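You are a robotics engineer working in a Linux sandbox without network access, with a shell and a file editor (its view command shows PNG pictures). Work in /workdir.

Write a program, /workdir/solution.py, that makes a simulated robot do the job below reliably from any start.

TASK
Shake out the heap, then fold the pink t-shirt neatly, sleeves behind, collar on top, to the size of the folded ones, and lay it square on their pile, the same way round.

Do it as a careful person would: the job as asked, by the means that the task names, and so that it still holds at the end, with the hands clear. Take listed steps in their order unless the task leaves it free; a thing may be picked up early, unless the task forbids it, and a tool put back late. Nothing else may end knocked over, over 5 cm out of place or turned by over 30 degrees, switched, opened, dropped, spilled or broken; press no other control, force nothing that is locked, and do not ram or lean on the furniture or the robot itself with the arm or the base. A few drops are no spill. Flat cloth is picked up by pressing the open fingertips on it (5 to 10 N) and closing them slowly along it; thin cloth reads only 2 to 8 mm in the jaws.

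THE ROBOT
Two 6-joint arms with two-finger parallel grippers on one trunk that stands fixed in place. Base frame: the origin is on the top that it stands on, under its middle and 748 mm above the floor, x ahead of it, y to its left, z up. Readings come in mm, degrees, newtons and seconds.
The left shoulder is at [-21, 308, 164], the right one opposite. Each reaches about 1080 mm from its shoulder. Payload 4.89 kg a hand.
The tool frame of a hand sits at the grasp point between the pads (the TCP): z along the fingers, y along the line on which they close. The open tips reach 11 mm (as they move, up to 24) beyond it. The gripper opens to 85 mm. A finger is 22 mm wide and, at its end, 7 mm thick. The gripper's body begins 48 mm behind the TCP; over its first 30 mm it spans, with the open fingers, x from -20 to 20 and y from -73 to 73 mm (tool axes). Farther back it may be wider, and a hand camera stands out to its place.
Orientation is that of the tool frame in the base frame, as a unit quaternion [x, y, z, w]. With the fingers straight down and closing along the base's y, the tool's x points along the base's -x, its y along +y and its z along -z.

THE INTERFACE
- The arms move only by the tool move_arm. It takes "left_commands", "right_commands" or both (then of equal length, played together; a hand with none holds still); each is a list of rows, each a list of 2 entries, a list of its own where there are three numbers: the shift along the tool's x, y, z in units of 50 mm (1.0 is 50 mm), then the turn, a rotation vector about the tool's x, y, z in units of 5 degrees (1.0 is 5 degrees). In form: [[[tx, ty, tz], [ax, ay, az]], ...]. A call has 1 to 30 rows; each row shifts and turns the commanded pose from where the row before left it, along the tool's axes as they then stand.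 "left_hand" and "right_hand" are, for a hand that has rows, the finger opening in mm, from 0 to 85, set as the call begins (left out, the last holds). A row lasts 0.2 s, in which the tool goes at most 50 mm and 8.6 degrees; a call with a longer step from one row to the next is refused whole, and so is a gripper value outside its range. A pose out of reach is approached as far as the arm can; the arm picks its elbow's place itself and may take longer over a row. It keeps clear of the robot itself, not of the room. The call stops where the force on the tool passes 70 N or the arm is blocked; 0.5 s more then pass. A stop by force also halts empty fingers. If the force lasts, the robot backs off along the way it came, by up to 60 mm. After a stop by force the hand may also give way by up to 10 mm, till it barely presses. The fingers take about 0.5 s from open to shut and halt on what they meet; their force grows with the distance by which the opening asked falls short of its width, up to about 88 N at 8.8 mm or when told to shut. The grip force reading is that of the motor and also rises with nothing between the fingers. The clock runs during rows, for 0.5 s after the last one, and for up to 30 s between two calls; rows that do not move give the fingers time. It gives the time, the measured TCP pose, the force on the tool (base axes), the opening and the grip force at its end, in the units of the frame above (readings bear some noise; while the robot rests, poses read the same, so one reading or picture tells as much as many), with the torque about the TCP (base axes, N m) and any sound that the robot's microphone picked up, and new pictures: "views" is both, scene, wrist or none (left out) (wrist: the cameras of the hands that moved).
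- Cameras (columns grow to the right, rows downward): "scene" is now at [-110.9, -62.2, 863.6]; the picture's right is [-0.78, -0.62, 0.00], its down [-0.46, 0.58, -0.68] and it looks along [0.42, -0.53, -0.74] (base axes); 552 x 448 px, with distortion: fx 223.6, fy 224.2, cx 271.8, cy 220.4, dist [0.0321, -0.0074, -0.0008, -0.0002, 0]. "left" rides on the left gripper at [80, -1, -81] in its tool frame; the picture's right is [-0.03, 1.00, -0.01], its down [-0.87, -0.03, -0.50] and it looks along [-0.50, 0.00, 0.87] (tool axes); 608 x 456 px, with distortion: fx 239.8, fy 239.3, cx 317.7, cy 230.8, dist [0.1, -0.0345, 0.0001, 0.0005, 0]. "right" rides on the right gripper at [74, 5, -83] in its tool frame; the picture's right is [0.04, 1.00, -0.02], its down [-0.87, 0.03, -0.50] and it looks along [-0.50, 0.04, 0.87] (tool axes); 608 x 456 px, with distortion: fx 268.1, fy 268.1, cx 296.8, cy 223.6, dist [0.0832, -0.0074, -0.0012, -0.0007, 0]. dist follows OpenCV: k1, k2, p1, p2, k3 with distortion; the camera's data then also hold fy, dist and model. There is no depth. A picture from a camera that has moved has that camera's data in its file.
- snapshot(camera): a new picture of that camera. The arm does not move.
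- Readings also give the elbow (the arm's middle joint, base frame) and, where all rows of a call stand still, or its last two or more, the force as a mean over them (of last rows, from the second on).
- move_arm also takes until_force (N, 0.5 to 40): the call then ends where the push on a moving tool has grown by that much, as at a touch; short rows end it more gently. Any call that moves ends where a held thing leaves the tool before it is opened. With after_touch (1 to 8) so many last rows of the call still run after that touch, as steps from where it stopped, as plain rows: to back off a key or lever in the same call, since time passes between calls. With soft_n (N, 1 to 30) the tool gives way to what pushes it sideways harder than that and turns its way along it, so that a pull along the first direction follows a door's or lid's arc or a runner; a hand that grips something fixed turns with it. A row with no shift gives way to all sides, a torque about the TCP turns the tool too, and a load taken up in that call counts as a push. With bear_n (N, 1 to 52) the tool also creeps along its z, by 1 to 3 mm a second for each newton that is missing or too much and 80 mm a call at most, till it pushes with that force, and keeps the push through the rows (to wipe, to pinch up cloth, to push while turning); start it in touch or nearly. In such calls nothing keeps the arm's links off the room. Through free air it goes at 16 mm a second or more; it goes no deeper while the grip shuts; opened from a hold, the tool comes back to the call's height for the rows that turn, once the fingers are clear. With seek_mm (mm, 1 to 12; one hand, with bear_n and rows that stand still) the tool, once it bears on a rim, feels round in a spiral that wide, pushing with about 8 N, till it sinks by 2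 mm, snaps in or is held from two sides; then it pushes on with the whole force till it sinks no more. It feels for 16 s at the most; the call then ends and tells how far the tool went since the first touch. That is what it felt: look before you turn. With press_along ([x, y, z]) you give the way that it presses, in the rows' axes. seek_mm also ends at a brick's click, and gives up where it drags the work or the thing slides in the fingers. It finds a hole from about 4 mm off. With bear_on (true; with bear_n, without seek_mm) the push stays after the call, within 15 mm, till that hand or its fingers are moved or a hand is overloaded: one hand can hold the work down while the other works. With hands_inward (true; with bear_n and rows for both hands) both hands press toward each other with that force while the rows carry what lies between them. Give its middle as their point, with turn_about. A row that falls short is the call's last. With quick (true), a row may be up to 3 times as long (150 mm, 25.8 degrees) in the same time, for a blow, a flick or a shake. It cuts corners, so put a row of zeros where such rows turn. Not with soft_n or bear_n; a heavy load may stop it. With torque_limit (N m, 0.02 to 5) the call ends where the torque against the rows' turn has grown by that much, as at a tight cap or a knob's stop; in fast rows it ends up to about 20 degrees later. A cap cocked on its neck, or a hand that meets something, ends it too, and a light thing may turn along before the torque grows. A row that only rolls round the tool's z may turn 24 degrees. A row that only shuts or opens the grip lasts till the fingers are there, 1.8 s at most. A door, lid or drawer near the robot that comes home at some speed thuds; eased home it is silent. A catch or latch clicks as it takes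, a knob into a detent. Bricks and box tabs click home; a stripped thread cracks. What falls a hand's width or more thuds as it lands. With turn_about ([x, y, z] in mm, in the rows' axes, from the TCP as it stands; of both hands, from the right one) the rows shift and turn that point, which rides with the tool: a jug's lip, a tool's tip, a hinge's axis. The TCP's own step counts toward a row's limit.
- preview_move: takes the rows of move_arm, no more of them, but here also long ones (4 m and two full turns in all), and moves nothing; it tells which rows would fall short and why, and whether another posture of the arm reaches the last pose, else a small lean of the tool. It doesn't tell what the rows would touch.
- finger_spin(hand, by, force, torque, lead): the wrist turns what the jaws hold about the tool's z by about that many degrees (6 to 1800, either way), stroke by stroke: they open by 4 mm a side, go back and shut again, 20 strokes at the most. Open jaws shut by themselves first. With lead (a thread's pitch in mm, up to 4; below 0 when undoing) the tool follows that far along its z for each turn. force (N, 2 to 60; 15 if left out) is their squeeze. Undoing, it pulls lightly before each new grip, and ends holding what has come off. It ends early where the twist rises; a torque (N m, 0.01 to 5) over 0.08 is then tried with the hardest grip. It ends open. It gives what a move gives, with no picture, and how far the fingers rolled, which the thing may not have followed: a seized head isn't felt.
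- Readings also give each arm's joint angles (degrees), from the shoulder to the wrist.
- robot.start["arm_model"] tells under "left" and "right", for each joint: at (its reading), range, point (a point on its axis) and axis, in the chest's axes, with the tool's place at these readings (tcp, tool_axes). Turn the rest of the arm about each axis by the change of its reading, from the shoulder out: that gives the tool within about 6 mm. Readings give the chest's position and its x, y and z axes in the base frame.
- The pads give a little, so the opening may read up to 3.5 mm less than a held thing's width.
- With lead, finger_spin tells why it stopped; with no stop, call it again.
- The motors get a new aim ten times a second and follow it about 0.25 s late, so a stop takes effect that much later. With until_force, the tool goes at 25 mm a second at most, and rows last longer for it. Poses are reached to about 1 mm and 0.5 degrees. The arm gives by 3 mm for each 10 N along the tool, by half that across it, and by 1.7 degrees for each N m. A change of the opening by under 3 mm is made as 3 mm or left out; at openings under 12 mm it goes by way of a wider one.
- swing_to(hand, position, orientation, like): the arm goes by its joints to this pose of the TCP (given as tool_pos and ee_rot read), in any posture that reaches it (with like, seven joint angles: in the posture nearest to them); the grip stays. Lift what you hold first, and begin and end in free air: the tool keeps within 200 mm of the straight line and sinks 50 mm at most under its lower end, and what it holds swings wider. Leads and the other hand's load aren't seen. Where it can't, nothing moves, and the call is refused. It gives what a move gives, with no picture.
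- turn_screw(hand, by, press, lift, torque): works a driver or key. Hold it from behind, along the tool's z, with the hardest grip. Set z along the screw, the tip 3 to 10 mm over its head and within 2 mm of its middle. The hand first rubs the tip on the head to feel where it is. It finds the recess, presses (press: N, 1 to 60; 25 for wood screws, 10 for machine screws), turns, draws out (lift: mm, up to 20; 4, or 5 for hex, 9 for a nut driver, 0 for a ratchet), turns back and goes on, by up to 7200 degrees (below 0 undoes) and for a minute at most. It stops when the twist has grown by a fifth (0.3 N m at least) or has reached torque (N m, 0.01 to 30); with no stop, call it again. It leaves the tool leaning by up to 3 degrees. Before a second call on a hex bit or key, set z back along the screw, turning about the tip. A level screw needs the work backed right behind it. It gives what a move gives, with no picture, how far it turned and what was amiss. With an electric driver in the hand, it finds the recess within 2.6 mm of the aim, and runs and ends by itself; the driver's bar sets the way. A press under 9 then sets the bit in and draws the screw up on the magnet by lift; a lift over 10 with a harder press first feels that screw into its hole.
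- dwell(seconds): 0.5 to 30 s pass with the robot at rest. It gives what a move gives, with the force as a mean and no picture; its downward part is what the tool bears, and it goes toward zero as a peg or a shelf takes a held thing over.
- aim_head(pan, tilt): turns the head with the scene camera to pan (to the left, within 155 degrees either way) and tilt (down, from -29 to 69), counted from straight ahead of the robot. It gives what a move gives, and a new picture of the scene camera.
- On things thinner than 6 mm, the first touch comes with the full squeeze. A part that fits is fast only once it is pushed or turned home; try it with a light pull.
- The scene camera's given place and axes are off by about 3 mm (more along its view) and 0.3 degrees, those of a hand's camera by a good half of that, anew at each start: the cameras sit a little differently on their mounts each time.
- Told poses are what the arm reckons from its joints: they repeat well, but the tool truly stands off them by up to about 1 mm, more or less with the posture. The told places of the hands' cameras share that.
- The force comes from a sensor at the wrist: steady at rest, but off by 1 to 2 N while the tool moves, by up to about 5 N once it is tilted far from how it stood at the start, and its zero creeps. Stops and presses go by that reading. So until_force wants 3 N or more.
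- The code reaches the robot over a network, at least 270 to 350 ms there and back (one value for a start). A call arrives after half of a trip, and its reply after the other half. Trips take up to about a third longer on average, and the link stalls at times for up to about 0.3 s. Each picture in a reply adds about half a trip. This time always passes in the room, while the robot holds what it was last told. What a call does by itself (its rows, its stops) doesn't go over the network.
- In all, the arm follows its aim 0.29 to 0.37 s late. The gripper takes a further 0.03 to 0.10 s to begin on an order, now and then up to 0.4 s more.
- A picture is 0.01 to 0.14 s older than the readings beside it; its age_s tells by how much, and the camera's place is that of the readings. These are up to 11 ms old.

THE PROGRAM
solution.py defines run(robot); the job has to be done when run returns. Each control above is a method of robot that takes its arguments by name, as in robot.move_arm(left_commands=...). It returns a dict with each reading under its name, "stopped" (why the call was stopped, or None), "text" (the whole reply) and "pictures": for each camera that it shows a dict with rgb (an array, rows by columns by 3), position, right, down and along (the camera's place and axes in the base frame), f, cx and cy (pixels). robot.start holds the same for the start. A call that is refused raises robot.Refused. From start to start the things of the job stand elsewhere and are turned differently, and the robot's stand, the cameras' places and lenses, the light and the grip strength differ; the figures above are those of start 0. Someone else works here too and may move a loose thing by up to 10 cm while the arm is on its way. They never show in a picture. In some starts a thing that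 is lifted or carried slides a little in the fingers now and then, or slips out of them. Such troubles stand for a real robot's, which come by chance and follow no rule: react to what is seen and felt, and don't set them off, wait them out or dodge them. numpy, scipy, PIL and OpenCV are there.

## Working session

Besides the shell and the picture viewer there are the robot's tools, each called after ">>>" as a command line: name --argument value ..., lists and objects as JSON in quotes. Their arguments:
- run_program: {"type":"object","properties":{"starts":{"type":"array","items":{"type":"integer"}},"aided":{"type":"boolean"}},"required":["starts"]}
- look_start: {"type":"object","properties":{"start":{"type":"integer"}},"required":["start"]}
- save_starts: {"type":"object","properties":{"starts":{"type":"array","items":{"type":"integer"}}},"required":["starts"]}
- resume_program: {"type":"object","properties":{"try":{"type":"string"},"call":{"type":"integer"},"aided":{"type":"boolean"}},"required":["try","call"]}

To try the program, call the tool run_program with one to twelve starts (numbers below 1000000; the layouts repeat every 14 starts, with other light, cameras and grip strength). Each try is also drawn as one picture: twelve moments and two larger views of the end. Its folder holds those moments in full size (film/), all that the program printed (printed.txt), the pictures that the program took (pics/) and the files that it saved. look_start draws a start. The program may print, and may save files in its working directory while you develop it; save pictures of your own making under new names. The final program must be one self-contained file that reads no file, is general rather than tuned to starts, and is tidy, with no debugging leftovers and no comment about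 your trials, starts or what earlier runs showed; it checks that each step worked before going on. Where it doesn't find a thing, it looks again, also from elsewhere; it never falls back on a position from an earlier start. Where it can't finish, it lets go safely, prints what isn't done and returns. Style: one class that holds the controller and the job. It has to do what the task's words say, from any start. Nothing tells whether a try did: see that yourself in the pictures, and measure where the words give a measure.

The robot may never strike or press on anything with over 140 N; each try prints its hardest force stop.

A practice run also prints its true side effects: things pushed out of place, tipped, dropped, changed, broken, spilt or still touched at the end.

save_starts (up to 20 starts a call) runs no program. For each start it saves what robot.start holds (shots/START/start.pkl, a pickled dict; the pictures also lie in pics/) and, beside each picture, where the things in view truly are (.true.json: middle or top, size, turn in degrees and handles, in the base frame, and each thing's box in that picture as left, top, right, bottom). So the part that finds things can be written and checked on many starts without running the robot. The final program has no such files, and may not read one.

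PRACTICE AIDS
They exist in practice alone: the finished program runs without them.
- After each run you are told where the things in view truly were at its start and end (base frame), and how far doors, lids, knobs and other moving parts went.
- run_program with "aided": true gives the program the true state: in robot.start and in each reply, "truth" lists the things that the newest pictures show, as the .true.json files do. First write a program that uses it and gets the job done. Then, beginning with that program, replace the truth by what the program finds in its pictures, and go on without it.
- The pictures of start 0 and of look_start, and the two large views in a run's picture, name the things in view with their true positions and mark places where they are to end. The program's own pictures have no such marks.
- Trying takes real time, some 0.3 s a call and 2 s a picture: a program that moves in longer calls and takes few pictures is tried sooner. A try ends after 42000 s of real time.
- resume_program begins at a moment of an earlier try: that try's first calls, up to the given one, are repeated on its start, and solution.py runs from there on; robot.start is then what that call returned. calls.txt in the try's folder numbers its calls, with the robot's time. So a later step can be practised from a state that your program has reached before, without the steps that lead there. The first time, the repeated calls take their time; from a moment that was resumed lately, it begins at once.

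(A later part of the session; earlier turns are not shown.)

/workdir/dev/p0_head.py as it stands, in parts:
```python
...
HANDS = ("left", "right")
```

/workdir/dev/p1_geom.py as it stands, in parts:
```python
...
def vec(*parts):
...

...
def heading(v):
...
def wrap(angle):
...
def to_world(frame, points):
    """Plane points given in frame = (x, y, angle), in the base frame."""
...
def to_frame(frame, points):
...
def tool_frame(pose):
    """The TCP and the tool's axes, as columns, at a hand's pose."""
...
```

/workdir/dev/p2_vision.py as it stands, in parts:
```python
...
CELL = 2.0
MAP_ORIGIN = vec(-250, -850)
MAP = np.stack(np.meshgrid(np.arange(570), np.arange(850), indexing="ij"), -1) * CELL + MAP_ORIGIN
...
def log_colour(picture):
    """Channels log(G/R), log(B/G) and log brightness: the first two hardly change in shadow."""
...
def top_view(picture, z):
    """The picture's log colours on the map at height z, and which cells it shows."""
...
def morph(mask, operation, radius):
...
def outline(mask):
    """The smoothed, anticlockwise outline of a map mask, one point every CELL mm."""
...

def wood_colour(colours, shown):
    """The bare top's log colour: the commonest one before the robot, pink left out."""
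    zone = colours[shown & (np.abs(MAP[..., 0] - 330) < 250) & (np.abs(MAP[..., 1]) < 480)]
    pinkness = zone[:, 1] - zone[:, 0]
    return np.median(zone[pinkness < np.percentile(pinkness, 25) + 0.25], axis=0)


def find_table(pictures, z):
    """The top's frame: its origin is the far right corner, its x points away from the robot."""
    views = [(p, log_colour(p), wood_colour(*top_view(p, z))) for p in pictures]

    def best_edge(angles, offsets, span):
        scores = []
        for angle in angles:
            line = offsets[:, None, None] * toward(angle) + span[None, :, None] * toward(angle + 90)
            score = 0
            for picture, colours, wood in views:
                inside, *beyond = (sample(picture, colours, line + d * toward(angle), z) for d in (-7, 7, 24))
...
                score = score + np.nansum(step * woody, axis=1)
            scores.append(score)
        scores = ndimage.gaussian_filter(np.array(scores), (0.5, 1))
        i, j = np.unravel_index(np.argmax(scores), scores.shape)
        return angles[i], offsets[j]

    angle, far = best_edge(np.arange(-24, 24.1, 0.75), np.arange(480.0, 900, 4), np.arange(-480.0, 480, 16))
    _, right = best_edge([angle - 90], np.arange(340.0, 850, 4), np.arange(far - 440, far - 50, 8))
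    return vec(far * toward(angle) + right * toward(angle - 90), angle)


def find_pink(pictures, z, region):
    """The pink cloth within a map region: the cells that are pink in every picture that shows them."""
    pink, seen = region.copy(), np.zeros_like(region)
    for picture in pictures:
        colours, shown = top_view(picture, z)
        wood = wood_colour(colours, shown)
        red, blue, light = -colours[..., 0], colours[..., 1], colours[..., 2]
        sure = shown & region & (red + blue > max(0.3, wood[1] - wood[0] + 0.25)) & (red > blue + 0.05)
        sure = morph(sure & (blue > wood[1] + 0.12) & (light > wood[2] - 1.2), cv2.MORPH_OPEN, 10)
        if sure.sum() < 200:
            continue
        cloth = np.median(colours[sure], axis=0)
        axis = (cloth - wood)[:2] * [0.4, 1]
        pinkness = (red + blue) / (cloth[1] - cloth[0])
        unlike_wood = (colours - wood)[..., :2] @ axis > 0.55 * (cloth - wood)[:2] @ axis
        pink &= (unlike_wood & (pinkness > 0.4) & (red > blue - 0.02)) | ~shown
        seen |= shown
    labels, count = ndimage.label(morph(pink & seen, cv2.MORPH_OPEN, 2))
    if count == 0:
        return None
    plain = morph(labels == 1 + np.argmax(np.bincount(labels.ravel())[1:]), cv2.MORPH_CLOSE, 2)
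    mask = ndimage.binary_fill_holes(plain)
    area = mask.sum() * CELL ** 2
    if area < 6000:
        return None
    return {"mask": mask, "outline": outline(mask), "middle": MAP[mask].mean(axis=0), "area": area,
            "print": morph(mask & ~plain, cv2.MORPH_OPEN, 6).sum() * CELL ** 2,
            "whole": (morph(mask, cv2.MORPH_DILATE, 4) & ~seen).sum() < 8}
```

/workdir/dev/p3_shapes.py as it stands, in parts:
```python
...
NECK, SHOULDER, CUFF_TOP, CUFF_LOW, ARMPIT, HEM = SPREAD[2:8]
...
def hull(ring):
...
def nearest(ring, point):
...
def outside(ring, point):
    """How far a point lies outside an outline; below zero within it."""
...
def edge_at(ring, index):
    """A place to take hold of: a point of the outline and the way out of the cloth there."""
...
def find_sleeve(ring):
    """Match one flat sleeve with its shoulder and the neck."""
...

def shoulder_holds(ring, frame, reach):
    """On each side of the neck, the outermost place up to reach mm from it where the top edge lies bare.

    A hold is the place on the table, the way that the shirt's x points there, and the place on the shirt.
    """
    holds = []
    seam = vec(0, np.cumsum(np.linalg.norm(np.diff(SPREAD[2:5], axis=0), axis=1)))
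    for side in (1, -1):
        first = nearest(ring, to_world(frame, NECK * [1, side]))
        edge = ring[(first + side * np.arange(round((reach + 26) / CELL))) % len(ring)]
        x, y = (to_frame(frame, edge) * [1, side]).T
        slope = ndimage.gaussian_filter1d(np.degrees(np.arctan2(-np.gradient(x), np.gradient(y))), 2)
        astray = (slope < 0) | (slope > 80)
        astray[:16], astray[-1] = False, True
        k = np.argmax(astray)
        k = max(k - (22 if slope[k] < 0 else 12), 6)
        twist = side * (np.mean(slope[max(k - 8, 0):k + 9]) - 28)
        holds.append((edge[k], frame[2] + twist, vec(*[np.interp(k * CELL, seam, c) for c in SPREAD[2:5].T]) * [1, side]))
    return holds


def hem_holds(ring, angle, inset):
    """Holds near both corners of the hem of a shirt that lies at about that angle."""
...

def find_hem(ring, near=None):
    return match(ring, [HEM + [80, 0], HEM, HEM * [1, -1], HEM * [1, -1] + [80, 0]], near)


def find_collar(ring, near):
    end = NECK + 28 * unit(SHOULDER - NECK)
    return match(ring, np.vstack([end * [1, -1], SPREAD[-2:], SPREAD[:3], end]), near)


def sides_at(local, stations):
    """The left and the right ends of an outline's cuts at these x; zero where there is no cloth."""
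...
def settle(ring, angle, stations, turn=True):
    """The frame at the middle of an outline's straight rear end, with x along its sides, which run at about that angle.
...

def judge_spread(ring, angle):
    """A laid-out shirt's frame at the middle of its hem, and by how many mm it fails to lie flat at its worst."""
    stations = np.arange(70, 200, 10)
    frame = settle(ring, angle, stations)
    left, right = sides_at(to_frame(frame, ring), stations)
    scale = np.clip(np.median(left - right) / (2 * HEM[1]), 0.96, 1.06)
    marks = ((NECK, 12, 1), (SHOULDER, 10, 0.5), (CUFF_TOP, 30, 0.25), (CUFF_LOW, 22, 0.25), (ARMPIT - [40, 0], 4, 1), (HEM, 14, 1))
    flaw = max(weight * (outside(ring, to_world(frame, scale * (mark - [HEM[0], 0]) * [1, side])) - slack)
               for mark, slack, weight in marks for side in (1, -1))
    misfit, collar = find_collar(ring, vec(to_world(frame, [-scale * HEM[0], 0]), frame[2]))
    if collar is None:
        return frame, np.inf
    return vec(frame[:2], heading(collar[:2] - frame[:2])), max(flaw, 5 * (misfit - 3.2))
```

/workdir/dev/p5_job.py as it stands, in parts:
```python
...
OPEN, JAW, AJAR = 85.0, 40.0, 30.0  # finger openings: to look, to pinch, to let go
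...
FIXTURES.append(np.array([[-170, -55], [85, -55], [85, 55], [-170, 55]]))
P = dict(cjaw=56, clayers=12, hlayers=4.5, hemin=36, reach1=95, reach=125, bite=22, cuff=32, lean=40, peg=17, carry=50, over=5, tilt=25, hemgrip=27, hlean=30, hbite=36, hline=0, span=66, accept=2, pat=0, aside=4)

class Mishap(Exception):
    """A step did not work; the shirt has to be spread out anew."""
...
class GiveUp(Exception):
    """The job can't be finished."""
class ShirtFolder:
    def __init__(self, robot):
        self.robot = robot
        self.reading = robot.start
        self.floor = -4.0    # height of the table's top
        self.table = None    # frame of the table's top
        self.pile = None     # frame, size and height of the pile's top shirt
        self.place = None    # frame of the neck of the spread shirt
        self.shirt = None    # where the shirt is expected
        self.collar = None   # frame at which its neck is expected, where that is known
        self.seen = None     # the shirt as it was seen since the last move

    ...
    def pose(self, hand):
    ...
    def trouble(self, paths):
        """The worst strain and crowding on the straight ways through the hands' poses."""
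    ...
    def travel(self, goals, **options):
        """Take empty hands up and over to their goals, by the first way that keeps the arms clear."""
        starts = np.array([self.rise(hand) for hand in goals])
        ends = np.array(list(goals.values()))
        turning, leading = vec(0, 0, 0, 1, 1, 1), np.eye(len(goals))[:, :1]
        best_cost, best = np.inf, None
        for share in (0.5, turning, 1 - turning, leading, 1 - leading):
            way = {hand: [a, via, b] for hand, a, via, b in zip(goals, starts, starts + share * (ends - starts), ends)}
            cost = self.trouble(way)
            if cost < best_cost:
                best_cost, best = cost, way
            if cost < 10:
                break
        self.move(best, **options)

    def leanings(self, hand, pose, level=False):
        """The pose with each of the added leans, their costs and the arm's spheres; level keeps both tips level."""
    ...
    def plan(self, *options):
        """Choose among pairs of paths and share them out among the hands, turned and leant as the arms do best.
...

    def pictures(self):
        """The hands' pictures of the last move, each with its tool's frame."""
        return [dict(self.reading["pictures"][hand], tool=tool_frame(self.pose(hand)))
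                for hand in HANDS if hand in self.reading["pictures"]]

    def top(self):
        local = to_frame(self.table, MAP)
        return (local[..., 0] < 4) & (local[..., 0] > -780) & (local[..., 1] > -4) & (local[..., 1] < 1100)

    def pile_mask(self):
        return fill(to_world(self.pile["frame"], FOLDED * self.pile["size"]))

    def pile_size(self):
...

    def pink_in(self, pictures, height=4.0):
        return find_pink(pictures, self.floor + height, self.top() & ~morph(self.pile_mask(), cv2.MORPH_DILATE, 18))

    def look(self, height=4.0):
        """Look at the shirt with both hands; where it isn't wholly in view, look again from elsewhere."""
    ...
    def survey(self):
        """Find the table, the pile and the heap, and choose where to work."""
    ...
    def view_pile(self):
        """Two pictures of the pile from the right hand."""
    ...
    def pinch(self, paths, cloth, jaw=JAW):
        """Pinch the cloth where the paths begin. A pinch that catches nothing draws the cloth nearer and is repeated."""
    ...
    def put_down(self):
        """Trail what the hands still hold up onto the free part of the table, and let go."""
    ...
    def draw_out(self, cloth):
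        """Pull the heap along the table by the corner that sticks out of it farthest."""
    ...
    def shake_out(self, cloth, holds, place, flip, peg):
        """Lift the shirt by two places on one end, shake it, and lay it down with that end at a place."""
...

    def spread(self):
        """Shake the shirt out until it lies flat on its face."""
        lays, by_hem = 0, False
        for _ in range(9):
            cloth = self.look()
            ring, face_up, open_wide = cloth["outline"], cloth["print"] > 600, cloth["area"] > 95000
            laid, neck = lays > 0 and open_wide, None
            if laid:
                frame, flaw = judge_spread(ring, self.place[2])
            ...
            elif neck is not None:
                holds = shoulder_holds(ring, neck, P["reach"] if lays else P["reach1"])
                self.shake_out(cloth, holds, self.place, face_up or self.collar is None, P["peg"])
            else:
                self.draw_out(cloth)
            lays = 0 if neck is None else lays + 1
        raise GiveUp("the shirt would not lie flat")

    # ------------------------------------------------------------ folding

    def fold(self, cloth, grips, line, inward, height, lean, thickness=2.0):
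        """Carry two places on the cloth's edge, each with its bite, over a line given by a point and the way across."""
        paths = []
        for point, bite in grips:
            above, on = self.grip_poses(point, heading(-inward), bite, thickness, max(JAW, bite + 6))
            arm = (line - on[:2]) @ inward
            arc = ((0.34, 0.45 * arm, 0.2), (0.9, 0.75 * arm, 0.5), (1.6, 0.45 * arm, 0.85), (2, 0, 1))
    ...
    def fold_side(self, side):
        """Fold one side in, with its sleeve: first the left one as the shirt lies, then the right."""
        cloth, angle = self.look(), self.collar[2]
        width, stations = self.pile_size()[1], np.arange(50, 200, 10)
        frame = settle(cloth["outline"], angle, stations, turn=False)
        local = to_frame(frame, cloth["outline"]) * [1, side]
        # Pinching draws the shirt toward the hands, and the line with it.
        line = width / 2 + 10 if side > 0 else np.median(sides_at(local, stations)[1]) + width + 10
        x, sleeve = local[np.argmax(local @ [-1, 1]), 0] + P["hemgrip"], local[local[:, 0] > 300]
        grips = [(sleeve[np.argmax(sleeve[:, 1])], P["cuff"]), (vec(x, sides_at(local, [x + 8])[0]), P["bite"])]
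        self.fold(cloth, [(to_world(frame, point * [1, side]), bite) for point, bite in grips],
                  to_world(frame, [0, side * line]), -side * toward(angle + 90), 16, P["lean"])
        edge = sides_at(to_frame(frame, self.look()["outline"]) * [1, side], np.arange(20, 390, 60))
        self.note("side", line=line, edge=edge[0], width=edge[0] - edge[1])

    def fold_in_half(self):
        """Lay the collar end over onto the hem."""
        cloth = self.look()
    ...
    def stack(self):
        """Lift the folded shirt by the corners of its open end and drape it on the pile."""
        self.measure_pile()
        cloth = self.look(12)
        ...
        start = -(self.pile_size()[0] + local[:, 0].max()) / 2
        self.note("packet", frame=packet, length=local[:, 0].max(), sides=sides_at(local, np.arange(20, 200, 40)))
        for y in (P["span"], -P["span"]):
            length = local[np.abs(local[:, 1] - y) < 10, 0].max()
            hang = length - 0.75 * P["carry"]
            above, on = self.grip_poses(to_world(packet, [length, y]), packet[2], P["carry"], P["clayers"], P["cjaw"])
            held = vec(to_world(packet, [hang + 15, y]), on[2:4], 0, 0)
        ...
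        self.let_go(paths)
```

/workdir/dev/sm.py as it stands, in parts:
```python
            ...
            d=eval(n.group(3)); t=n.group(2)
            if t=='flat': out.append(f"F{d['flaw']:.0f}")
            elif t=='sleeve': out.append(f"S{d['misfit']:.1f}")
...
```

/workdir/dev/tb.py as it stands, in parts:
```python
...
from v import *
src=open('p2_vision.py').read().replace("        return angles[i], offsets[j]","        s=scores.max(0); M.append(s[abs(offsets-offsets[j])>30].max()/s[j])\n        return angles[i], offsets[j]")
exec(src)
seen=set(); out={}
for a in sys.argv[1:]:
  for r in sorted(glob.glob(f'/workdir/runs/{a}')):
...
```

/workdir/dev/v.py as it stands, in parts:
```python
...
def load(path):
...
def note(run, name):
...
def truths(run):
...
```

```bash
cd /workdir/dev && python3 - <<'E'
import re
def sub(f,a,b,n=1):
    s=open(f).read(); assert s.count(a)>=1,(f,a); open(f,'w').write(s.replace(a,b,n))
def cut(f,a,b,new):
    s=open(f).read(); i=s.index(a); k=s.index(b,i) if b else len(s); open(f,'w').write(s[:i]+new+s[k:])
v='p2_vision.py'
sub(v,'''def wood_colour(colours, shown):
    """The bare top's log colour: the commonest one before the robot, pink left out."""
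''','''def wood_colour(picture, z):
    """The bare top's log colour: the commonest one before the robot, pink left out."""
    colours, shown = top_view(picture, z)
''')
sub(v,"[(p, log_colour(p), wood_colour(*top_view(p, z))) for p in pictures]",'[(picture, log_colour(picture), picture["wood"]) for picture in pictures]')
sub(v,'''        colours, shown = top_view(picture, z)
        wood = wood_colour(colours, shown)
''','''        (colours, shown), wood = top_view(picture, z), picture["wood"]
''')
s='p3_shapes.py'
sub(s,"def shoulder_holds(ring, frame, reach):",'def shoulder_holds(ring, frame, reach, least_slope):')
sub(s,'''    A hold is the place''','''    The edge counts as bare while it slopes away from the neck by least_slope or more.
    A hold is the place''')
sub(s,"astray = (slope < 0) |","astray = (slope < least_slope) |")
sub(s,"22 if slope[k] < 0 else 12","22 if slope[k] < least_slope else 12")
cut(s,"def find_hem(","def find_collar(",'''def far_holds(ring, free, angle):
    """Holds at two free tips of any outline that lie far apart, above all along the given angle."""
    points = ring[free]
    apart = distance.squareform(distance.pdist(to_frame(vec(0, 0, angle), points) * [1.6, 1]))
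    tips = points[list(np.unravel_index(np.argmax(apart), apart.shape))]
    if abs(wrap(heading(tips[0] - tips[1]) - 90 - angle)) > 90:
        tips = tips[::-1]
    facing = heading(tips[0] - tips[1]) - 90
    return [(tip - 22 * edge_at(ring, nearest(ring, tip))[1], facing, vec(0, y)) for tip, y in zip(tips, (190, -190))]


''')
cut(s,"def judge_spread(",None,'''def judge_spread(ring, angle):
    """A laid-out shirt's frame, and by how many mm its body and its sleeves fail to lie flat at their worst."""
    stations = np.arange(70, 200, 10)
    foot = settle(ring, angle, stations)
    left, right = sides_at(to_frame(foot, ring), stations)
    scale = np.clip(np.median(left - right) / (2 * HEM[1]), 0.96, 1.06)
    frame = vec(to_world(foot, [-scale * HEM[0], 0]), foot[2])

    def lacking(*marks):
        return max(outside(ring, to_world(frame, scale * mark * [1, side])) - slack for mark, slack in marks for side in (1, -1))

    misfit, collar = find_collar(ring, frame)
    body = max(lacking((NECK, 12), (SHOULDER, 12), (ARMPIT - [40, 0], 4), (HEM, 14)), 5 * (misfit - 3.2))
    sleeves = lacking((CUFF_TOP, 25), (CUFF_LOW, 15))
    return vec(frame[:2], frame[2] if collar is None else heading(collar[:2] - foot[:2])), body, sleeves


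def judge_folded(cloth, frame, size):
    """The corners of a folded shirt's box in a frame whose x points to its collar, and what is wrong with its shape."""
    local = to_frame(frame, cloth["outline"])
    low, high, ring = local.min(axis=0), local.max(axis=0), hull(local)
    top = vec(high[0], (low[1] + high[1]) / 2, 0)
    collar = find_collar(local, top)[1]
    faults = {"of the wrong size": np.abs(high - low - size).max() > 22,
              "not square": max(outside(ring, low), outside(ring, (low[0], high[1]))) > 30,
              "not showing its collar in the middle": collar is None or abs(collar[1] - top[1]) > 24}
    return np.array([low, high]), " and ".join(fault for fault, found in faults.items() if found)
''')
j='p5_job.py'
cut(j,"P = dict(","\n","P = dict(cjaw=64, clayers=16, hlayers=4.5, hemin=36, reach1=95, reach=125, bite=22, cuff=32, lean=40, peg=17, carry=58, over=0, tilt=25, hemgrip=27, hlean=30, hbite=36, hline=2, span=66, aside=4, sleeves=10, rounds=4)")
sub(j,'''        self.table = None  ''','''        self.wood = {}       # its colour in each hand's camera
        self.table = None  ''')
cut(j,"    def pictures(self):","    def top(self):",'''    def pictures(self):
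        """The hands' pictures of the last move, each with its tool's frame and the table's colour as seen from afar."""
        pictures = []
        for hand in HANDS:
            if hand in self.reading["pictures"]:
                picture = dict(self.reading["pictures"][hand], tool=tool_frame(self.pose(hand)))
                if self.pose(hand)[2] > 200:
                    self.wood[hand] = wood_colour(picture, self.floor)
                pictures.append(dict(picture, wood=self.wood[hand]))
        return pictures

''')
sub(j,'''    def pink_in(self''','''    def pile_box(self):
        """Two corners of the pile's box in its frame; its rounded edges reach a little beyond the fitted outline."""
        length, width = self.pile_size() + [5, 10]
        return np.array([[-length, -width / 2], [0, width / 2]])

    def pink_on_pile(self):
        return find_pink(self.view_pile(), self.pile["z"] + 22, morph(self.pile_mask(), cv2.MORPH_DILATE, 60))

    def pink_in(self''')
sub(j,'''            if cost < best_cost:
                cost += self.trouble(chosen)
            if cost < best_cost:
                best_cost, best = cost, chosen
        self.note("plan", cost=best_cost, paths=best)
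        if best_cost > 1500:
''','''            trouble = self.trouble(chosen) if cost < best_cost else np.inf
            if trouble < 330 and cost + trouble < best_cost:
                best_cost, best = cost + trouble, chosen
        self.note("plan", cost=best_cost, paths=best)
        if best is None:
''')
cut(j,"    def spread(self):","    # ------------------------------------------------------------ folding",'''    def untangle(self, cloth):
        """Open up a shirt whose shoulders can't be made out."""
        ring = cloth["outline"]
        if cloth["area"] < 50000 and cloth["middle"][1] < -200:
            return self.draw_out(cloth)
        clearance = ndimage.map_coordinates(self.clearance(), ((ring - MAP_ORIGIN) / CELL).T, order=0)
        free = (clearance > 50) & (to_frame(self.table, ring)[:, 0] < -70)
        if free.sum() < 50:
            raise GiveUp("the shirt lies where the hands can't get at it")
        self.shake_out(cloth, far_holds(ring, free, self.place[2]), self.place, False, JAW / 2)
        self.collar = None

    def find_neck(self, ring):
        """The frame of the shirt's neck, if its outline shows it."""
        misfit, frame = find_sleeve(ring)
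        if misfit > 4.5 and self.collar is not None:
            misfit, frame = find_collar(ring, self.collar)
        self.note("sleeve", misfit=misfit, frame=frame)
        return frame if misfit <= 4.5 else None

    def spread(self):
        """Shake the shirt out until it lies flat on its face: by the shoulders, and by the hem where that is not enough."""
        lays = 0
        for _ in range(14):
            cloth = self.look()
            ring, face_up = cloth["outline"], cloth["print"] > 600
            if lays and cloth["area"] > 100000 and not face_up:
                self.collar, body, sleeves = judge_spread(ring, self.place[2])
                self.note("flat", frame=self.collar, flaw=body, sleeves=sleeves)
                if body < 2 + 2 * lays and sleeves < (P["sleeves"] if lays < P["rounds"] else 14 * lays):
                    return
                if lays % 3 == 0 and body > 2 + 2 * lays:
                    foot = vec(to_world(self.place, [HEM[0], 0]), self.place[2] + 180)
                    self.shake_out(cloth, hem_holds(ring, self.place[2], P["hemin"]), foot, False, 22)
                else:
                    self.shake_out(cloth, shoulder_holds(ring, self.collar, P["reach"], -25), self.place, False, P["peg"])
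                lays += 1
            elif (neck := self.find_neck(ring)) is not None:
                self.shake_out(cloth, shoulder_holds(ring, neck, P["reach1"], 0), self.place,
                               face_up or self.collar is None or abs(wrap(neck[2] - self.place[2])) > 90, P["peg"])
                lays += 1
            else:
                self.untangle(cloth)
                lays = 0
        raise GiveUp("the shirt would not lie flat")

''')
sub(j,'''        self.note("side", line=line, edge=edge[0], width=edge[0] - edge[1])
''','''        self.note("side", line=line, edge=edge[0], width=edge[0] - edge[1])
        if np.ptp(edge[0]) > 24 or abs(np.median(edge[0]) - line) > 25:
            raise Mishap("a side did not fold in straight")
''')
sub(j,'''        self.note("packet", frame=packet, length=local[:, 0].max(), sides=sides_at(local, np.arange(20, 200, 40)))
''','''        self.note("packet", frame=packet, length=local[:, 0].max(), sides=sides_at(local, np.arange(20, 200, 40)))
        fault = judge_folded(cloth, packet, self.pile_size() + [0, 8])[1]
        if fault:
            raise Mishap(f"the folded shirt was {fault}")
''')
open(j,'a').write('''
    def inspect(self):
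        """Make sure that the shirt lies neatly on the pile; the hands end clear of it."""
        self.travel({"left": vec(350, 250, 430, -90, 0, 0), "right": vec(350, -50, 430, 90, 0, 0)})
        cloth, goal = self.pink_on_pile(), self.pile_box()
        if cloth is None:
            raise Mishap("the shirt did not stay on the pile")
        box, fault = judge_folded(cloth, self.pile["frame"], goal[1] - goal[0])
        self.note("final", off=box - goal, fault=fault)
        if fault or np.abs(box - goal).max() > 22:
            raise Mishap(f"on the pile, the shirt was {fault or 'out of line'}")

    def clear_pile(self):
        """Lift the pink shirt off the pile again, by a shallow pinch where it covers the pile most thickly."""
        cloth = self.pink_on_pile()
        if cloth is None:
            return
        depth = ndimage.distance_transform_edt(cloth["mask"] & self.pile_mask()) * CELL
        if depth.max() > 28:
            on = vec(MAP[np.unravel_index(np.argmax(depth), depth.shape)], self.pile["z"] + 30, 90, 0, 0)
            self.travel({"left": vec(350, 470, 430, -90, 0, 0)})
            self.pinch(self.plan([on + vec(0, 0, 110, 0, 0, 0), on]), dict(cloth, confirmed=True), AJAR)
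            self.put_down()
            self.shirt, self.collar = to_world(self.place, [HEM[0] / 2, 0]), None

    # ------------------------------------------------------------ the whole job

    def work(self):
        steps = [("shaken out", self.spread), ("folded on one side", lambda: self.fold_side(1)),
                 ("folded on the other", lambda: self.fold_side(-1)), ("folded in half", self.fold_in_half),
                 ("laid on the pile", self.stack), ("found to lie square on it", self.inspect)]
        done = setbacks = 0
        try:
            self.survey()
            while done < len(steps):
                try:
                    steps[done][1]()
                    done += 1
                except Moved:
                    continue
                except Mishap as mishap:
                    self.note("MISHAP", what=str(mishap))
                    setbacks += 1
                    if setbacks > 5:
                        raise
                    self.put_down()
                    if steps[done][1] in (self.stack, self.inspect):
                        self.clear_pile()
                    done = 0
        except (Mishap, GiveUp) as reason:
            self.put_down()
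            print(f"Not done ({reason}). The pink t-shirt is not: " + ", ".join(name for name, _ in steps[done:]) + ".")
''')
open('v.py','a').write('''
def _wood(fn):
    def g(pics, z, *a):
        for p in pics:
            if 'wood' not in p: p['wood'] = wood_colour(p, -4)
        return fn(pics, z, *a)
    return g
find_pink, find_table = _wood(find_pink), _wood(find_table)
''')
sub('tb.py','exec(src)','exec(src)\nfrom v import _wood\nfind_table=_wood(find_table)')
sub('sm.py','''f"F{d['flaw']:.0f}"''','''f"F{d['flaw']:.0f}/{d.get('sleeves',0):.0f}"''')
E
python3 - <<'E'
from v import *
import re
for r in sorted(glob.glob('/workdir/runs/01[46]*')):
    T=truths(r.split('/')[-1]); o=[]
    for n in map(int,re.findall(r'NOTE (\d+) flat',open(r+'/log.txt').read())):
        d=pickle.load(open(r+f'/n{n:03d}_look.pkl','rb')); c=d['kw']['cloth']; f,b,s=judge_spread(c['outline'],d['state']['place'][2])
        h=shoulder_holds(c['outline'],f,160,-25)
        o.append(f"{c['area']/1000:.0f}k b{b:.0f} s{s:.0f}({np.abs(to_frame(f,T[n][1][2:,:2])[:,1]).min():.0f}) h{h[0][2][1]:.0f},{-h[1][2][1]:.0f}")
    print(r[14:17],r.split('start')[1],' | '.join(o[:4]))
E
```

```text
014 0 126k b13 s42(118) h63,141 | 123k b16 s37(134) h169,172 | 138k b7 s12(187) h192,190
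014 1 138k b-3 s13(171) h192,192 | 142k b-4 s21(164) h192,192 | 145k b-5 s6(183) h192,192
014 10 123k b38 s21(150) h192,190
014 11 121k b43 s27(143) h192,189
014 2 132k b8 s24(133) h192,177 | 133k b6 s20(141) h192,157 | 139k b0 s8(159) h192,192
014 3 131k b5 s13(172) h192,192 | 129k b2 s42(136) h159,192 | 138k b-3 s6(179) h192,192
014 4 129k b22 s38(129) h192,148 | 136k b-1 s22(167) h190,192 | 143k b-2 s4(194) h192,192
014 5 122k b20 s25(141) h192,192 | 120k b29 s42(129) h169,166 | 137k b-2 s22(158) h192,192 | 137k b-5 s23(152) h192,166
014 6 128k b8 s25(159) h192,192 | 142k b2 s8(184) h192,192
014 7 130k b15 s21(149) h192,192 | 130k b-0 s30(136) h167,179 | 140k b7 s12(187) h192,192
014 8 135k b0 s9(155) h192,192 | 143k b-4 s39(145) h185,192 | 148k b-4 s10(205) h192,192
014 9 125k b15 s31(133) h192,159 | 121k b6 s41(143) h166,166 | 132k b16 s20(173) h192,192 | 138k b-3 s23(162) h192,172
016 20 128k b14 s18(158) h192,192 | 142k b-0 s1(207) h192,192
016 21 138k b5 s14(167) h192,192
016 22 
016 23 128k b1 s38(115) h192,192 | 136k b7 s47(109) h192,192 | 142k b1 s2(194) h192,192 | 139k b-4 s47(117) h166,192
016 24 133k b22 s16(174) h192,192 | 141k b1 s13(175) h192,192
016 25 123k b20 s41(118) h63,192 | 124k b12 s31(157) h167,192 | 119k b21 s34(138) h192,169 | 118k b19 s46(127) h161,179
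016 26 131k b11 s23(131) h192,192 | 143k b-1 s25(154) h192,192
016 27 135k b34 s6(180) h192,192 | 144k b-0 s0(227) h192,192
016 29 135k b9 s12(155) h192,192 | 143k b1 s20(164) h192,192
016 30 132k b14 s19(139) h192,192 | 140k b2 s21(163) h192,192
016 31 128k b7 s20(158) h192,184 | 143k b-1 s3(212) h192,192
016 33 131k b12 s19(140) h192,192 | 141k b-0 s3(182) h192,192
```

```bash
cd /workdir/dev && ls && wc -l p*.py devbase.py x9.py && cat mk.sh && cat p0_head.py p1_geom.py
```

```text
cal.py
cal2.py
devbase.py
dr.py
dry.py
dry2.py
dry3.py
dryall.sh
dsum.sh
e1.py
e2.py
e3.py
fake.py
fin.py
fv.py
gl.py
hf.py
hm.py
hv.py
lib.py
lk.py
mk.sh
mont.py
nk.py
off.py
old
old_p5.txt
p0_head.py
p1_geom.py
p2_vision.py
p3_shapes.py
p5_job.py
pc.py
pf.py
ph.py
pz.py
rs.py
sl.py
sm.py
st.py
state.py
sv.py
t1.py
t2.py
t3.py
t4.py
t5.py
tb.py
v.py
wp.py
x1.py
x2.py
x3.py
x4.py
x5.py
x6.py
x7.py
x8.py
x9.py
   16 p0_head.py
  163 p1_geom.py
  133 p2_vision.py
  247 p3_shapes.py
  586 p5_job.py
   21 pc.py
   12 pf.py
   13 ph.py
   24 pz.py
   64 devbase.py
   30 x9.py
 1309 total
#!/bin/bash
cd /workdir/dev; cat p[0-9]_*.py devbase.py "$@" > ../solution.py; python3 -m py_compile ../solution.py && date
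"""Shake out a heaped t-shirt, fold it and lay it on the pile of folded ones.

Lengths are in mm and angles in degrees, in the robot's base frame. A hand's pose is
[x, y, z, yaw, lean_x, lean_y]: the shut fingertips are at x, y, z, point down and are turned
by yaw, and the wrist is then leant toward (lean_x, lean_y) by that vector's length.
"""
import contextlib
import itertools

import cv2
import numpy as np
from scipy import interpolate, ndimage, optimize
from scipy.spatial import distance
from scipy.spatial.transform import Rotation

HANDS = ("left", "right")


# ---------------------------------------------------------------- geometry

def vec(*parts):
    return np.hstack(parts).astype(float)


def unit(v):
    return v / (np.linalg.norm(v, axis=-1, keepdims=True) + 1e-9)


def toward(angle):
    return vec(np.cos(np.radians(angle)), np.sin(np.radians(angle)))


def heading(v):
    return float(np.degrees(np.arctan2(v[1], v[0])))


def wrap(angle):
    return (angle + 180.0) % 360.0 - 180.0


def to_world(frame, points):
    """Plane points given in frame = (x, y, angle), in the base frame."""
    return np.asarray(points, float) @ np.array([toward(frame[2]), toward(frame[2] + 90)]) + frame[:2]


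def to_frame(frame, points):
    return (np.asarray(points, float) - frame[:2]) @ np.array([toward(frame[2]), toward(frame[2] + 90)]).T


def resample(polygon, step):
    """Evenly spaced points round a closed polygon."""
    ring = np.vstack([polygon, polygon[:1]])
    run = vec(0, np.cumsum(np.linalg.norm(np.diff(ring, axis=0), axis=1)))
    at = np.linspace(0, run[-1], max(int(round(run[-1] / step)), 4), endpoint=False)
    return np.column_stack([np.interp(at, run, ring[:, k]) for k in range(2)])


def normals(ring, span=2):
    """Outward normals of an anticlockwise ring of points."""
    tangent = unit(np.roll(ring, -span, 0) - np.roll(ring, span, 0))
    return np.column_stack([tangent[:, 1], -tangent[:, 0]])


# ---------------------------------------------------------------- the arms' shape

ARM_FOOT = {"left": vec(60, 420, 164), "right": vec(60, -420, 164)}
UPPER_ARM, FOREARM, SIDESTEP, WRIST, HAND, TIP = 425.0, 392.0, 134.0, 100.0, 242.0, 23.0
JOINT_LOW, JOINT_HIGH = vec(-60, -60, 16, -55, 20, -169), vec(120, 90, 156, 200, 160, 169)
TRUNK = np.array([[0, 0, 40, 55], [0, 0, 120, 50], [30, 0, 170, 40], [-60, 0, 180, 40]]
                 + [[-130, 0, z, 62] for z in range(200, 800, 50)] + [[-130, 0, 860, 90]], float)


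def tool_frame(pose):
    """The TCP and the tool's axes, as columns, at a hand's pose."""
    lean = Rotation.from_rotvec([-pose[5], pose[4], 0], degrees=True)
    axes = (lean * Rotation.from_euler("z", pose[3], degrees=True)).as_matrix() * [-1, 1, -1]
    return pose[:3] - TIP * axes[:, 2], axes


def rows_along(track):
    """The rows of move_arm that lead from each pose of a track to the next."""
    tools = [tool_frame(pose) for pose in track]
    return [[((q - p) @ a / 50).tolist(), (Rotation.from_matrix(a.T @ b).as_rotvec(degrees=True) / 5).tolist()]
            for (p, a), (q, b) in zip(tools, tools[1:])]


def joined(liftings, layings, count):
    """Join two hands' paths to their next ones by a swing of count poses about their middle; far swings go both ways."""
    liftings, layings = np.array(liftings), np.array(layings)
    before, after = (liftings[0, -1] - liftings[1, -1])[:2] / 2, (layings[0, 0] - layings[1, 0])[:2] / 2
    turn, options = wrap(heading(after) - heading(before)), []
    for swing in (turn, turn - 360 * np.sign(turn))[:1 + (abs(turn) > 110)]:
        layings[..., 3] = liftings[:, -1:, 3] + swing + wrap(layings[..., 3] - liftings[:, -1:, 3] - swing)
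        poses = np.linspace(liftings[:, -1], layings[:, 0], count, axis=1)
        polar = np.linspace([np.linalg.norm(before), heading(before)], [np.linalg.norm(after), heading(before) + swing], count)
        spokes = np.array([radius * toward(angle) for radius, angle in polar])
        poses[..., :2] = poses[..., :2].mean(axis=0) + [spokes, -spokes]
        options.append(np.hstack([liftings[:, :-1], poses, layings[:, 1:]]))
    return options


def rod(a, b, radius, count):
    """A row of spheres (x, y, z, radius) from a to b."""
    return np.column_stack([np.linspace(a, b, count), np.full(count, radius)])


def arm_shape(hand, pose):
    """Joint angles and covering spheres of an arm; None if out of reach.

    The spheres come in two arrays: foot and upper arm, then forearm and hand.
    """
    side = 1.0 if hand == "right" else -1.0
    (tcp, axes), foot, up = tool_frame(pose), ARM_FOOT[hand], vec(0, 0, 1)
    x, y, z = axes.T
    wrist = tcp - HAND * z
    span = np.linalg.norm((wrist - foot)[:2])
    if span <= SIDESTEP:
        return None
    turn = heading(wrist - foot) - side * np.degrees(np.arcsin(SIDESTEP / span))
    out, inward = vec(toward(turn), 0), side * vec(toward(turn + 90), 0)
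    link = unit(side * np.cross(z, inward))
    knuckle = wrist - WRIST * link - SIDESTEP * inward
    ahead, above = (knuckle - foot) @ out, (knuckle - foot)[2]
    cosine = (ahead ** 2 + above ** 2 - UPPER_ARM ** 2 - FOREARM ** 2) / (2 * UPPER_ARM * FOREARM)
    if abs(cosine) >= 1:
        return None
    bend = np.arccos(cosine)
    lift = np.arctan2(ahead, above) - np.arctan2(FOREARM * np.sin(bend), UPPER_ARM + FOREARM * cosine)
    joints = vec(side * turn, np.degrees([
        lift, bend, lift + bend + np.arctan2(link[2], link @ out), np.arccos(z @ inward),
        side * np.arctan2(np.cross(x, link) @ z, -link @ x)]))
    elbow = foot + UPPER_ARM * (np.sin(lift) * out + np.cos(lift) * up)
    inner = np.vstack([rod(foot - 130 * up, foot, 75, 3), rod(foot, foot + 150 * inward, 75, 3),
                       rod(foot + 138 * inward, elbow + 138 * inward, 60, 8),
                       rod(elbow, elbow + 150 * inward, 88, 3)])
    outer = np.vstack([rod(elbow, knuckle, 45, 8), rod(knuckle - 15 * inward, knuckle + SIDESTEP * inward, 48, 3),
                       rod(wrist - 15 * z, tcp - 90 * z, 46, 5), rod(tcp - 25 * z, tcp, 28, 2),
                       rod(tcp - 68 * z - 42 * y, tcp - 68 * z + 42 * y, 26, 3),
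                       rod(tcp + 50 * x - 90 * z, tcp + 85 * x - 90 * z, 25, 2)])
    return joints, inner, outer


def gaps(a, b):
    """The least distance of each of the sets of spheres in a from each of those in b."""
    a, b = np.asarray(a), np.asarray(b)
    p, q = a.reshape(-1, 4), b.reshape(-1, 4)
    apart = distance.cdist(p[:, :3], q[:, :3]) - p[:, 3:] - q[:, 3]
    return apart.reshape(a.shape[:2] + b.shape[:2]).min(axis=(1, 3))


def gap(a, b):
    return gaps([a], [b]).item()


def crowding(apart):
    """The cost of a distance between the two arms."""
    return 10 * np.maximum(26 - apart, 0) + 0.2 * np.maximum(80 - apart, 0)


def cheapest_leans(left, right):
    """Choose among the poses for each step of both arms' paths: (cost, left path, right path).

    A step holds the poses to choose from, the wanted one first, their costs and the arm's spheres.
    """
    def changes(steps, k):
        return 0.4 * distance.cdist(*(poses - poses[0] for poses, _, _ in (steps[k], steps[k - 1])))

    totals = []
    for k, (a, b) in enumerate(zip(left, right)):
        totals.append(a[1][:, None] + b[1] + crowding(gaps(a[2], b[2])))
        if k:
            halfway = (changes(left, k)[:, :, None] + totals[k - 1]).min(axis=1)
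            totals[k] += (halfway[:, None] + changes(right, k)).min(axis=2)
    chosen, onward = [], 0
    for k in reversed(range(len(totals))):
        i, j = np.unravel_index(np.argmin(totals[k] + onward), totals[k].shape)
        chosen.insert(0, (left[k][0][i], right[k][0][j]))
        onward = changes(left, k)[i][:, None] + changes(right, k)[j]
    return totals[-1].min(), *np.swapaxes(chosen, 0, 1)
```

```bash
cd /workdir/dev && cat p2_vision.py
```

```text
# ---------------------------------------------------------------- pictures as maps of the table

CELL = 2.0
MAP_ORIGIN = vec(-250, -850)
MAP = np.stack(np.meshgrid(np.arange(570), np.arange(850), indexing="ij"), -1) * CELL + MAP_ORIGIN


def project(picture, points):
    """Pixels of base-frame points in a hand's picture, and whether the picture shows them."""
    rays = points - picture["position"]
    depth = np.maximum(rays @ picture["along"], 1e-3)
    x, y = np.clip(rays @ picture["right"] / depth, -3, 3), np.clip(rays @ picture["down"] / depth, -3, 3)
    r2 = x * x + y * y
    k1, k2, p1, p2, k3 = picture.get("dist", np.zeros(5))
    gain = 1 + r2 * (k1 + r2 * (k2 + r2 * k3))
    u = picture["cx"] + picture["f"] * (x * gain + 2 * p1 * x * y + p2 * (r2 + 2 * x * x))
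    v = picture["cy"] + picture.get("fy", picture["f"]) * (y * gain + p1 * (r2 + 2 * y * y) + 2 * p2 * x * y)
    rows, columns = picture["rgb"].shape[:2]
    shown = (r2 < 2.4) & (u > 1) & (u < columns - 2) & (v > 1) & (v < rows - 2)
    # The open fingers hide the rays that meet their camera-side face.
    tcp, axes = picture["tool"]
    eye, ray = (picture["position"] - tcp) @ axes, rays @ axes
    reach = (13 - eye[0]) / np.minimum(ray[..., 0], -1e-3)
    across, along = np.abs(eye[1] + reach * ray[..., 1]), eye[2] + reach * ray[..., 2]
    hidden = (along < -40) | ((along < 18) & (across > 26) & (across < np.maximum(58, 45 - 1.5 * along)))
    return u.astype(np.float32), v.astype(np.float32), shown & ~hidden


def log_colour(picture):
    """Channels log(G/R), log(B/G) and log brightness: the first two hardly change in shadow."""
    red, green, blue = cv2.split(np.log(cv2.GaussianBlur(picture["rgb"].astype(np.float32), (0, 0), 0.7) + 8))
    return cv2.merge([green - red, blue - green, (red + green) / 2])


def top_view(picture, z):
    """The picture's log colours on the map at height z, and which cells it shows."""
    u, v, shown = project(picture, np.dstack([MAP, np.full(MAP.shape[:2], z)]))
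    return cv2.remap(log_colour(picture), u, v, cv2.INTER_LINEAR), shown


def sample(picture, colours, points, z):
    """Log colours at plane points of any array shape; NaN where the picture doesn't show them."""
    u, v, shown = project(picture, np.concatenate([points, np.full(points.shape[:-1] + (1,), z)], -1))
    values = np.stack([ndimage.map_coordinates(colours[..., k], [v, u], order=1) for k in range(3)], -1)
    values[~shown] = np.nan
    return values


def disc(radius):
    size = 2 * int(radius / CELL) + 1
    return cv2.getStructuringElement(cv2.MORPH_ELLIPSE, (size, size))


def morph(mask, operation, radius):
    return cv2.morphologyEx(mask.astype(np.uint8), operation, disc(radius)).astype(bool)


def fill(polygon):
    mask = np.zeros(MAP.shape[:2], np.uint8)
    cv2.fillPoly(mask, [np.round((polygon - MAP_ORIGIN) / CELL).astype(np.int32)[:, ::-1]], 1)
    return mask.astype(bool)


def outline(mask):
    """The smoothed, anticlockwise outline of a map mask, one point every CELL mm."""
    ring = max(cv2.findContours(mask.astype(np.uint8), cv2.RETR_EXTERNAL, cv2.CHAIN_APPROX_NONE)[0], key=len)
    ring = ndimage.gaussian_filter1d(ring[:, 0, ::-1] * CELL + MAP_ORIGIN, 1.2, axis=0, mode="wrap")
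    if cv2.contourArea(ring.astype(np.float32), oriented=True) < 0:
        ring = ring[::-1]
    return resample(ring + normals(ring) * CELL / 2, CELL)


def wood_colour(picture, z):
    """The bare top's log colour: the commonest one before the robot, pink left out."""
    colours, shown = top_view(picture, z)
    zone = colours[shown & (np.abs(MAP[..., 0] - 330) < 250) & (np.abs(MAP[..., 1]) < 480)]
    pinkness = zone[:, 1] - zone[:, 0]
    return np.median(zone[pinkness < np.percentile(pinkness, 25) + 0.25], axis=0)


def find_table(pictures, z):
    """The top's frame: its origin is the far right corner, its x points away from the robot."""
    views = [(picture, log_colour(picture), picture["wood"]) for picture in pictures]

    def best_edge(angles, offsets, span):
        scores = []
        for angle in angles:
            line = offsets[:, None, None] * toward(angle) + span[None, :, None] * toward(angle + 90)
            score = 0
            for picture, colours, wood in views:
                inside, *beyond = (sample(picture, colours, line + d * toward(angle), z) for d in (-7, 7, 24))
                step = np.clip(np.linalg.norm((inside - beyond) * [2, 1, 1], axis=-1).min(axis=0) - 0.2, 0, 0.5)
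                woody = np.exp(-np.sum(((inside - wood) / [0.2, 0.35, 0.8]) ** 2, axis=-1))
                score = score + np.nansum(step * woody, axis=1)
            scores.append(score)
        scores = ndimage.gaussian_filter(np.array(scores), (0.5, 1))
        i, j = np.unravel_index(np.argmax(scores), scores.shape)
        return angles[i], offsets[j]

    angle, far = best_edge(np.arange(-24, 24.1, 0.75), np.arange(480.0, 900, 4), np.arange(-480.0, 480, 16))
    _, right = best_edge([angle - 90], np.arange(340.0, 850, 4), np.arange(far - 440, far - 50, 8))
    return vec(far * toward(angle) + right * toward(angle - 90), angle)


def find_pink(pictures, z, region):
    """The pink cloth within a map region: the cells that are pink in every picture that shows them."""
    pink, seen = region.copy(), np.zeros_like(region)
    for picture in pictures:
        (colours, shown), wood = top_view(picture, z), picture["wood"]
        red, blue, light = -colours[..., 0], colours[..., 1], colours[..., 2]
        sure = shown & region & (red + blue > max(0.3, wood[1] - wood[0] + 0.25)) & (red > blue + 0.05)
        sure = morph(sure & (blue > wood[1] + 0.12) & (light > wood[2] - 1.2), cv2.MORPH_OPEN, 10)
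        if sure.sum() < 200:
            continue
        cloth = np.median(colours[sure], axis=0)
        axis = (cloth - wood)[:2] * [0.4, 1]
        pinkness = (red + blue) / (cloth[1] - cloth[0])
        unlike_wood = (colours - wood)[..., :2] @ axis > 0.55 * (cloth - wood)[:2] @ axis
        pink &= (unlike_wood & (pinkness > 0.4) & (red > blue - 0.02)) | ~shown
        seen |= shown
    labels, count = ndimage.label(morph(pink & seen, cv2.MORPH_OPEN, 2))
    if count == 0:
        return None
    plain = morph(labels == 1 + np.argmax(np.bincount(labels.ravel())[1:]), cv2.MORPH_CLOSE, 2)
    mask = ndimage.binary_fill_holes(plain)
    area = mask.sum() * CELL ** 2
    if area < 6000:
        return None
    return {"mask": mask, "outline": outline(mask), "middle": MAP[mask].mean(axis=0), "area": area,
            "print": morph(mask & ~plain, cv2.MORPH_OPEN, 6).sum() * CELL ** 2,
            "whole": (morph(mask, cv2.MORPH_DILATE, 4) & ~seen).sum() < 8}
```

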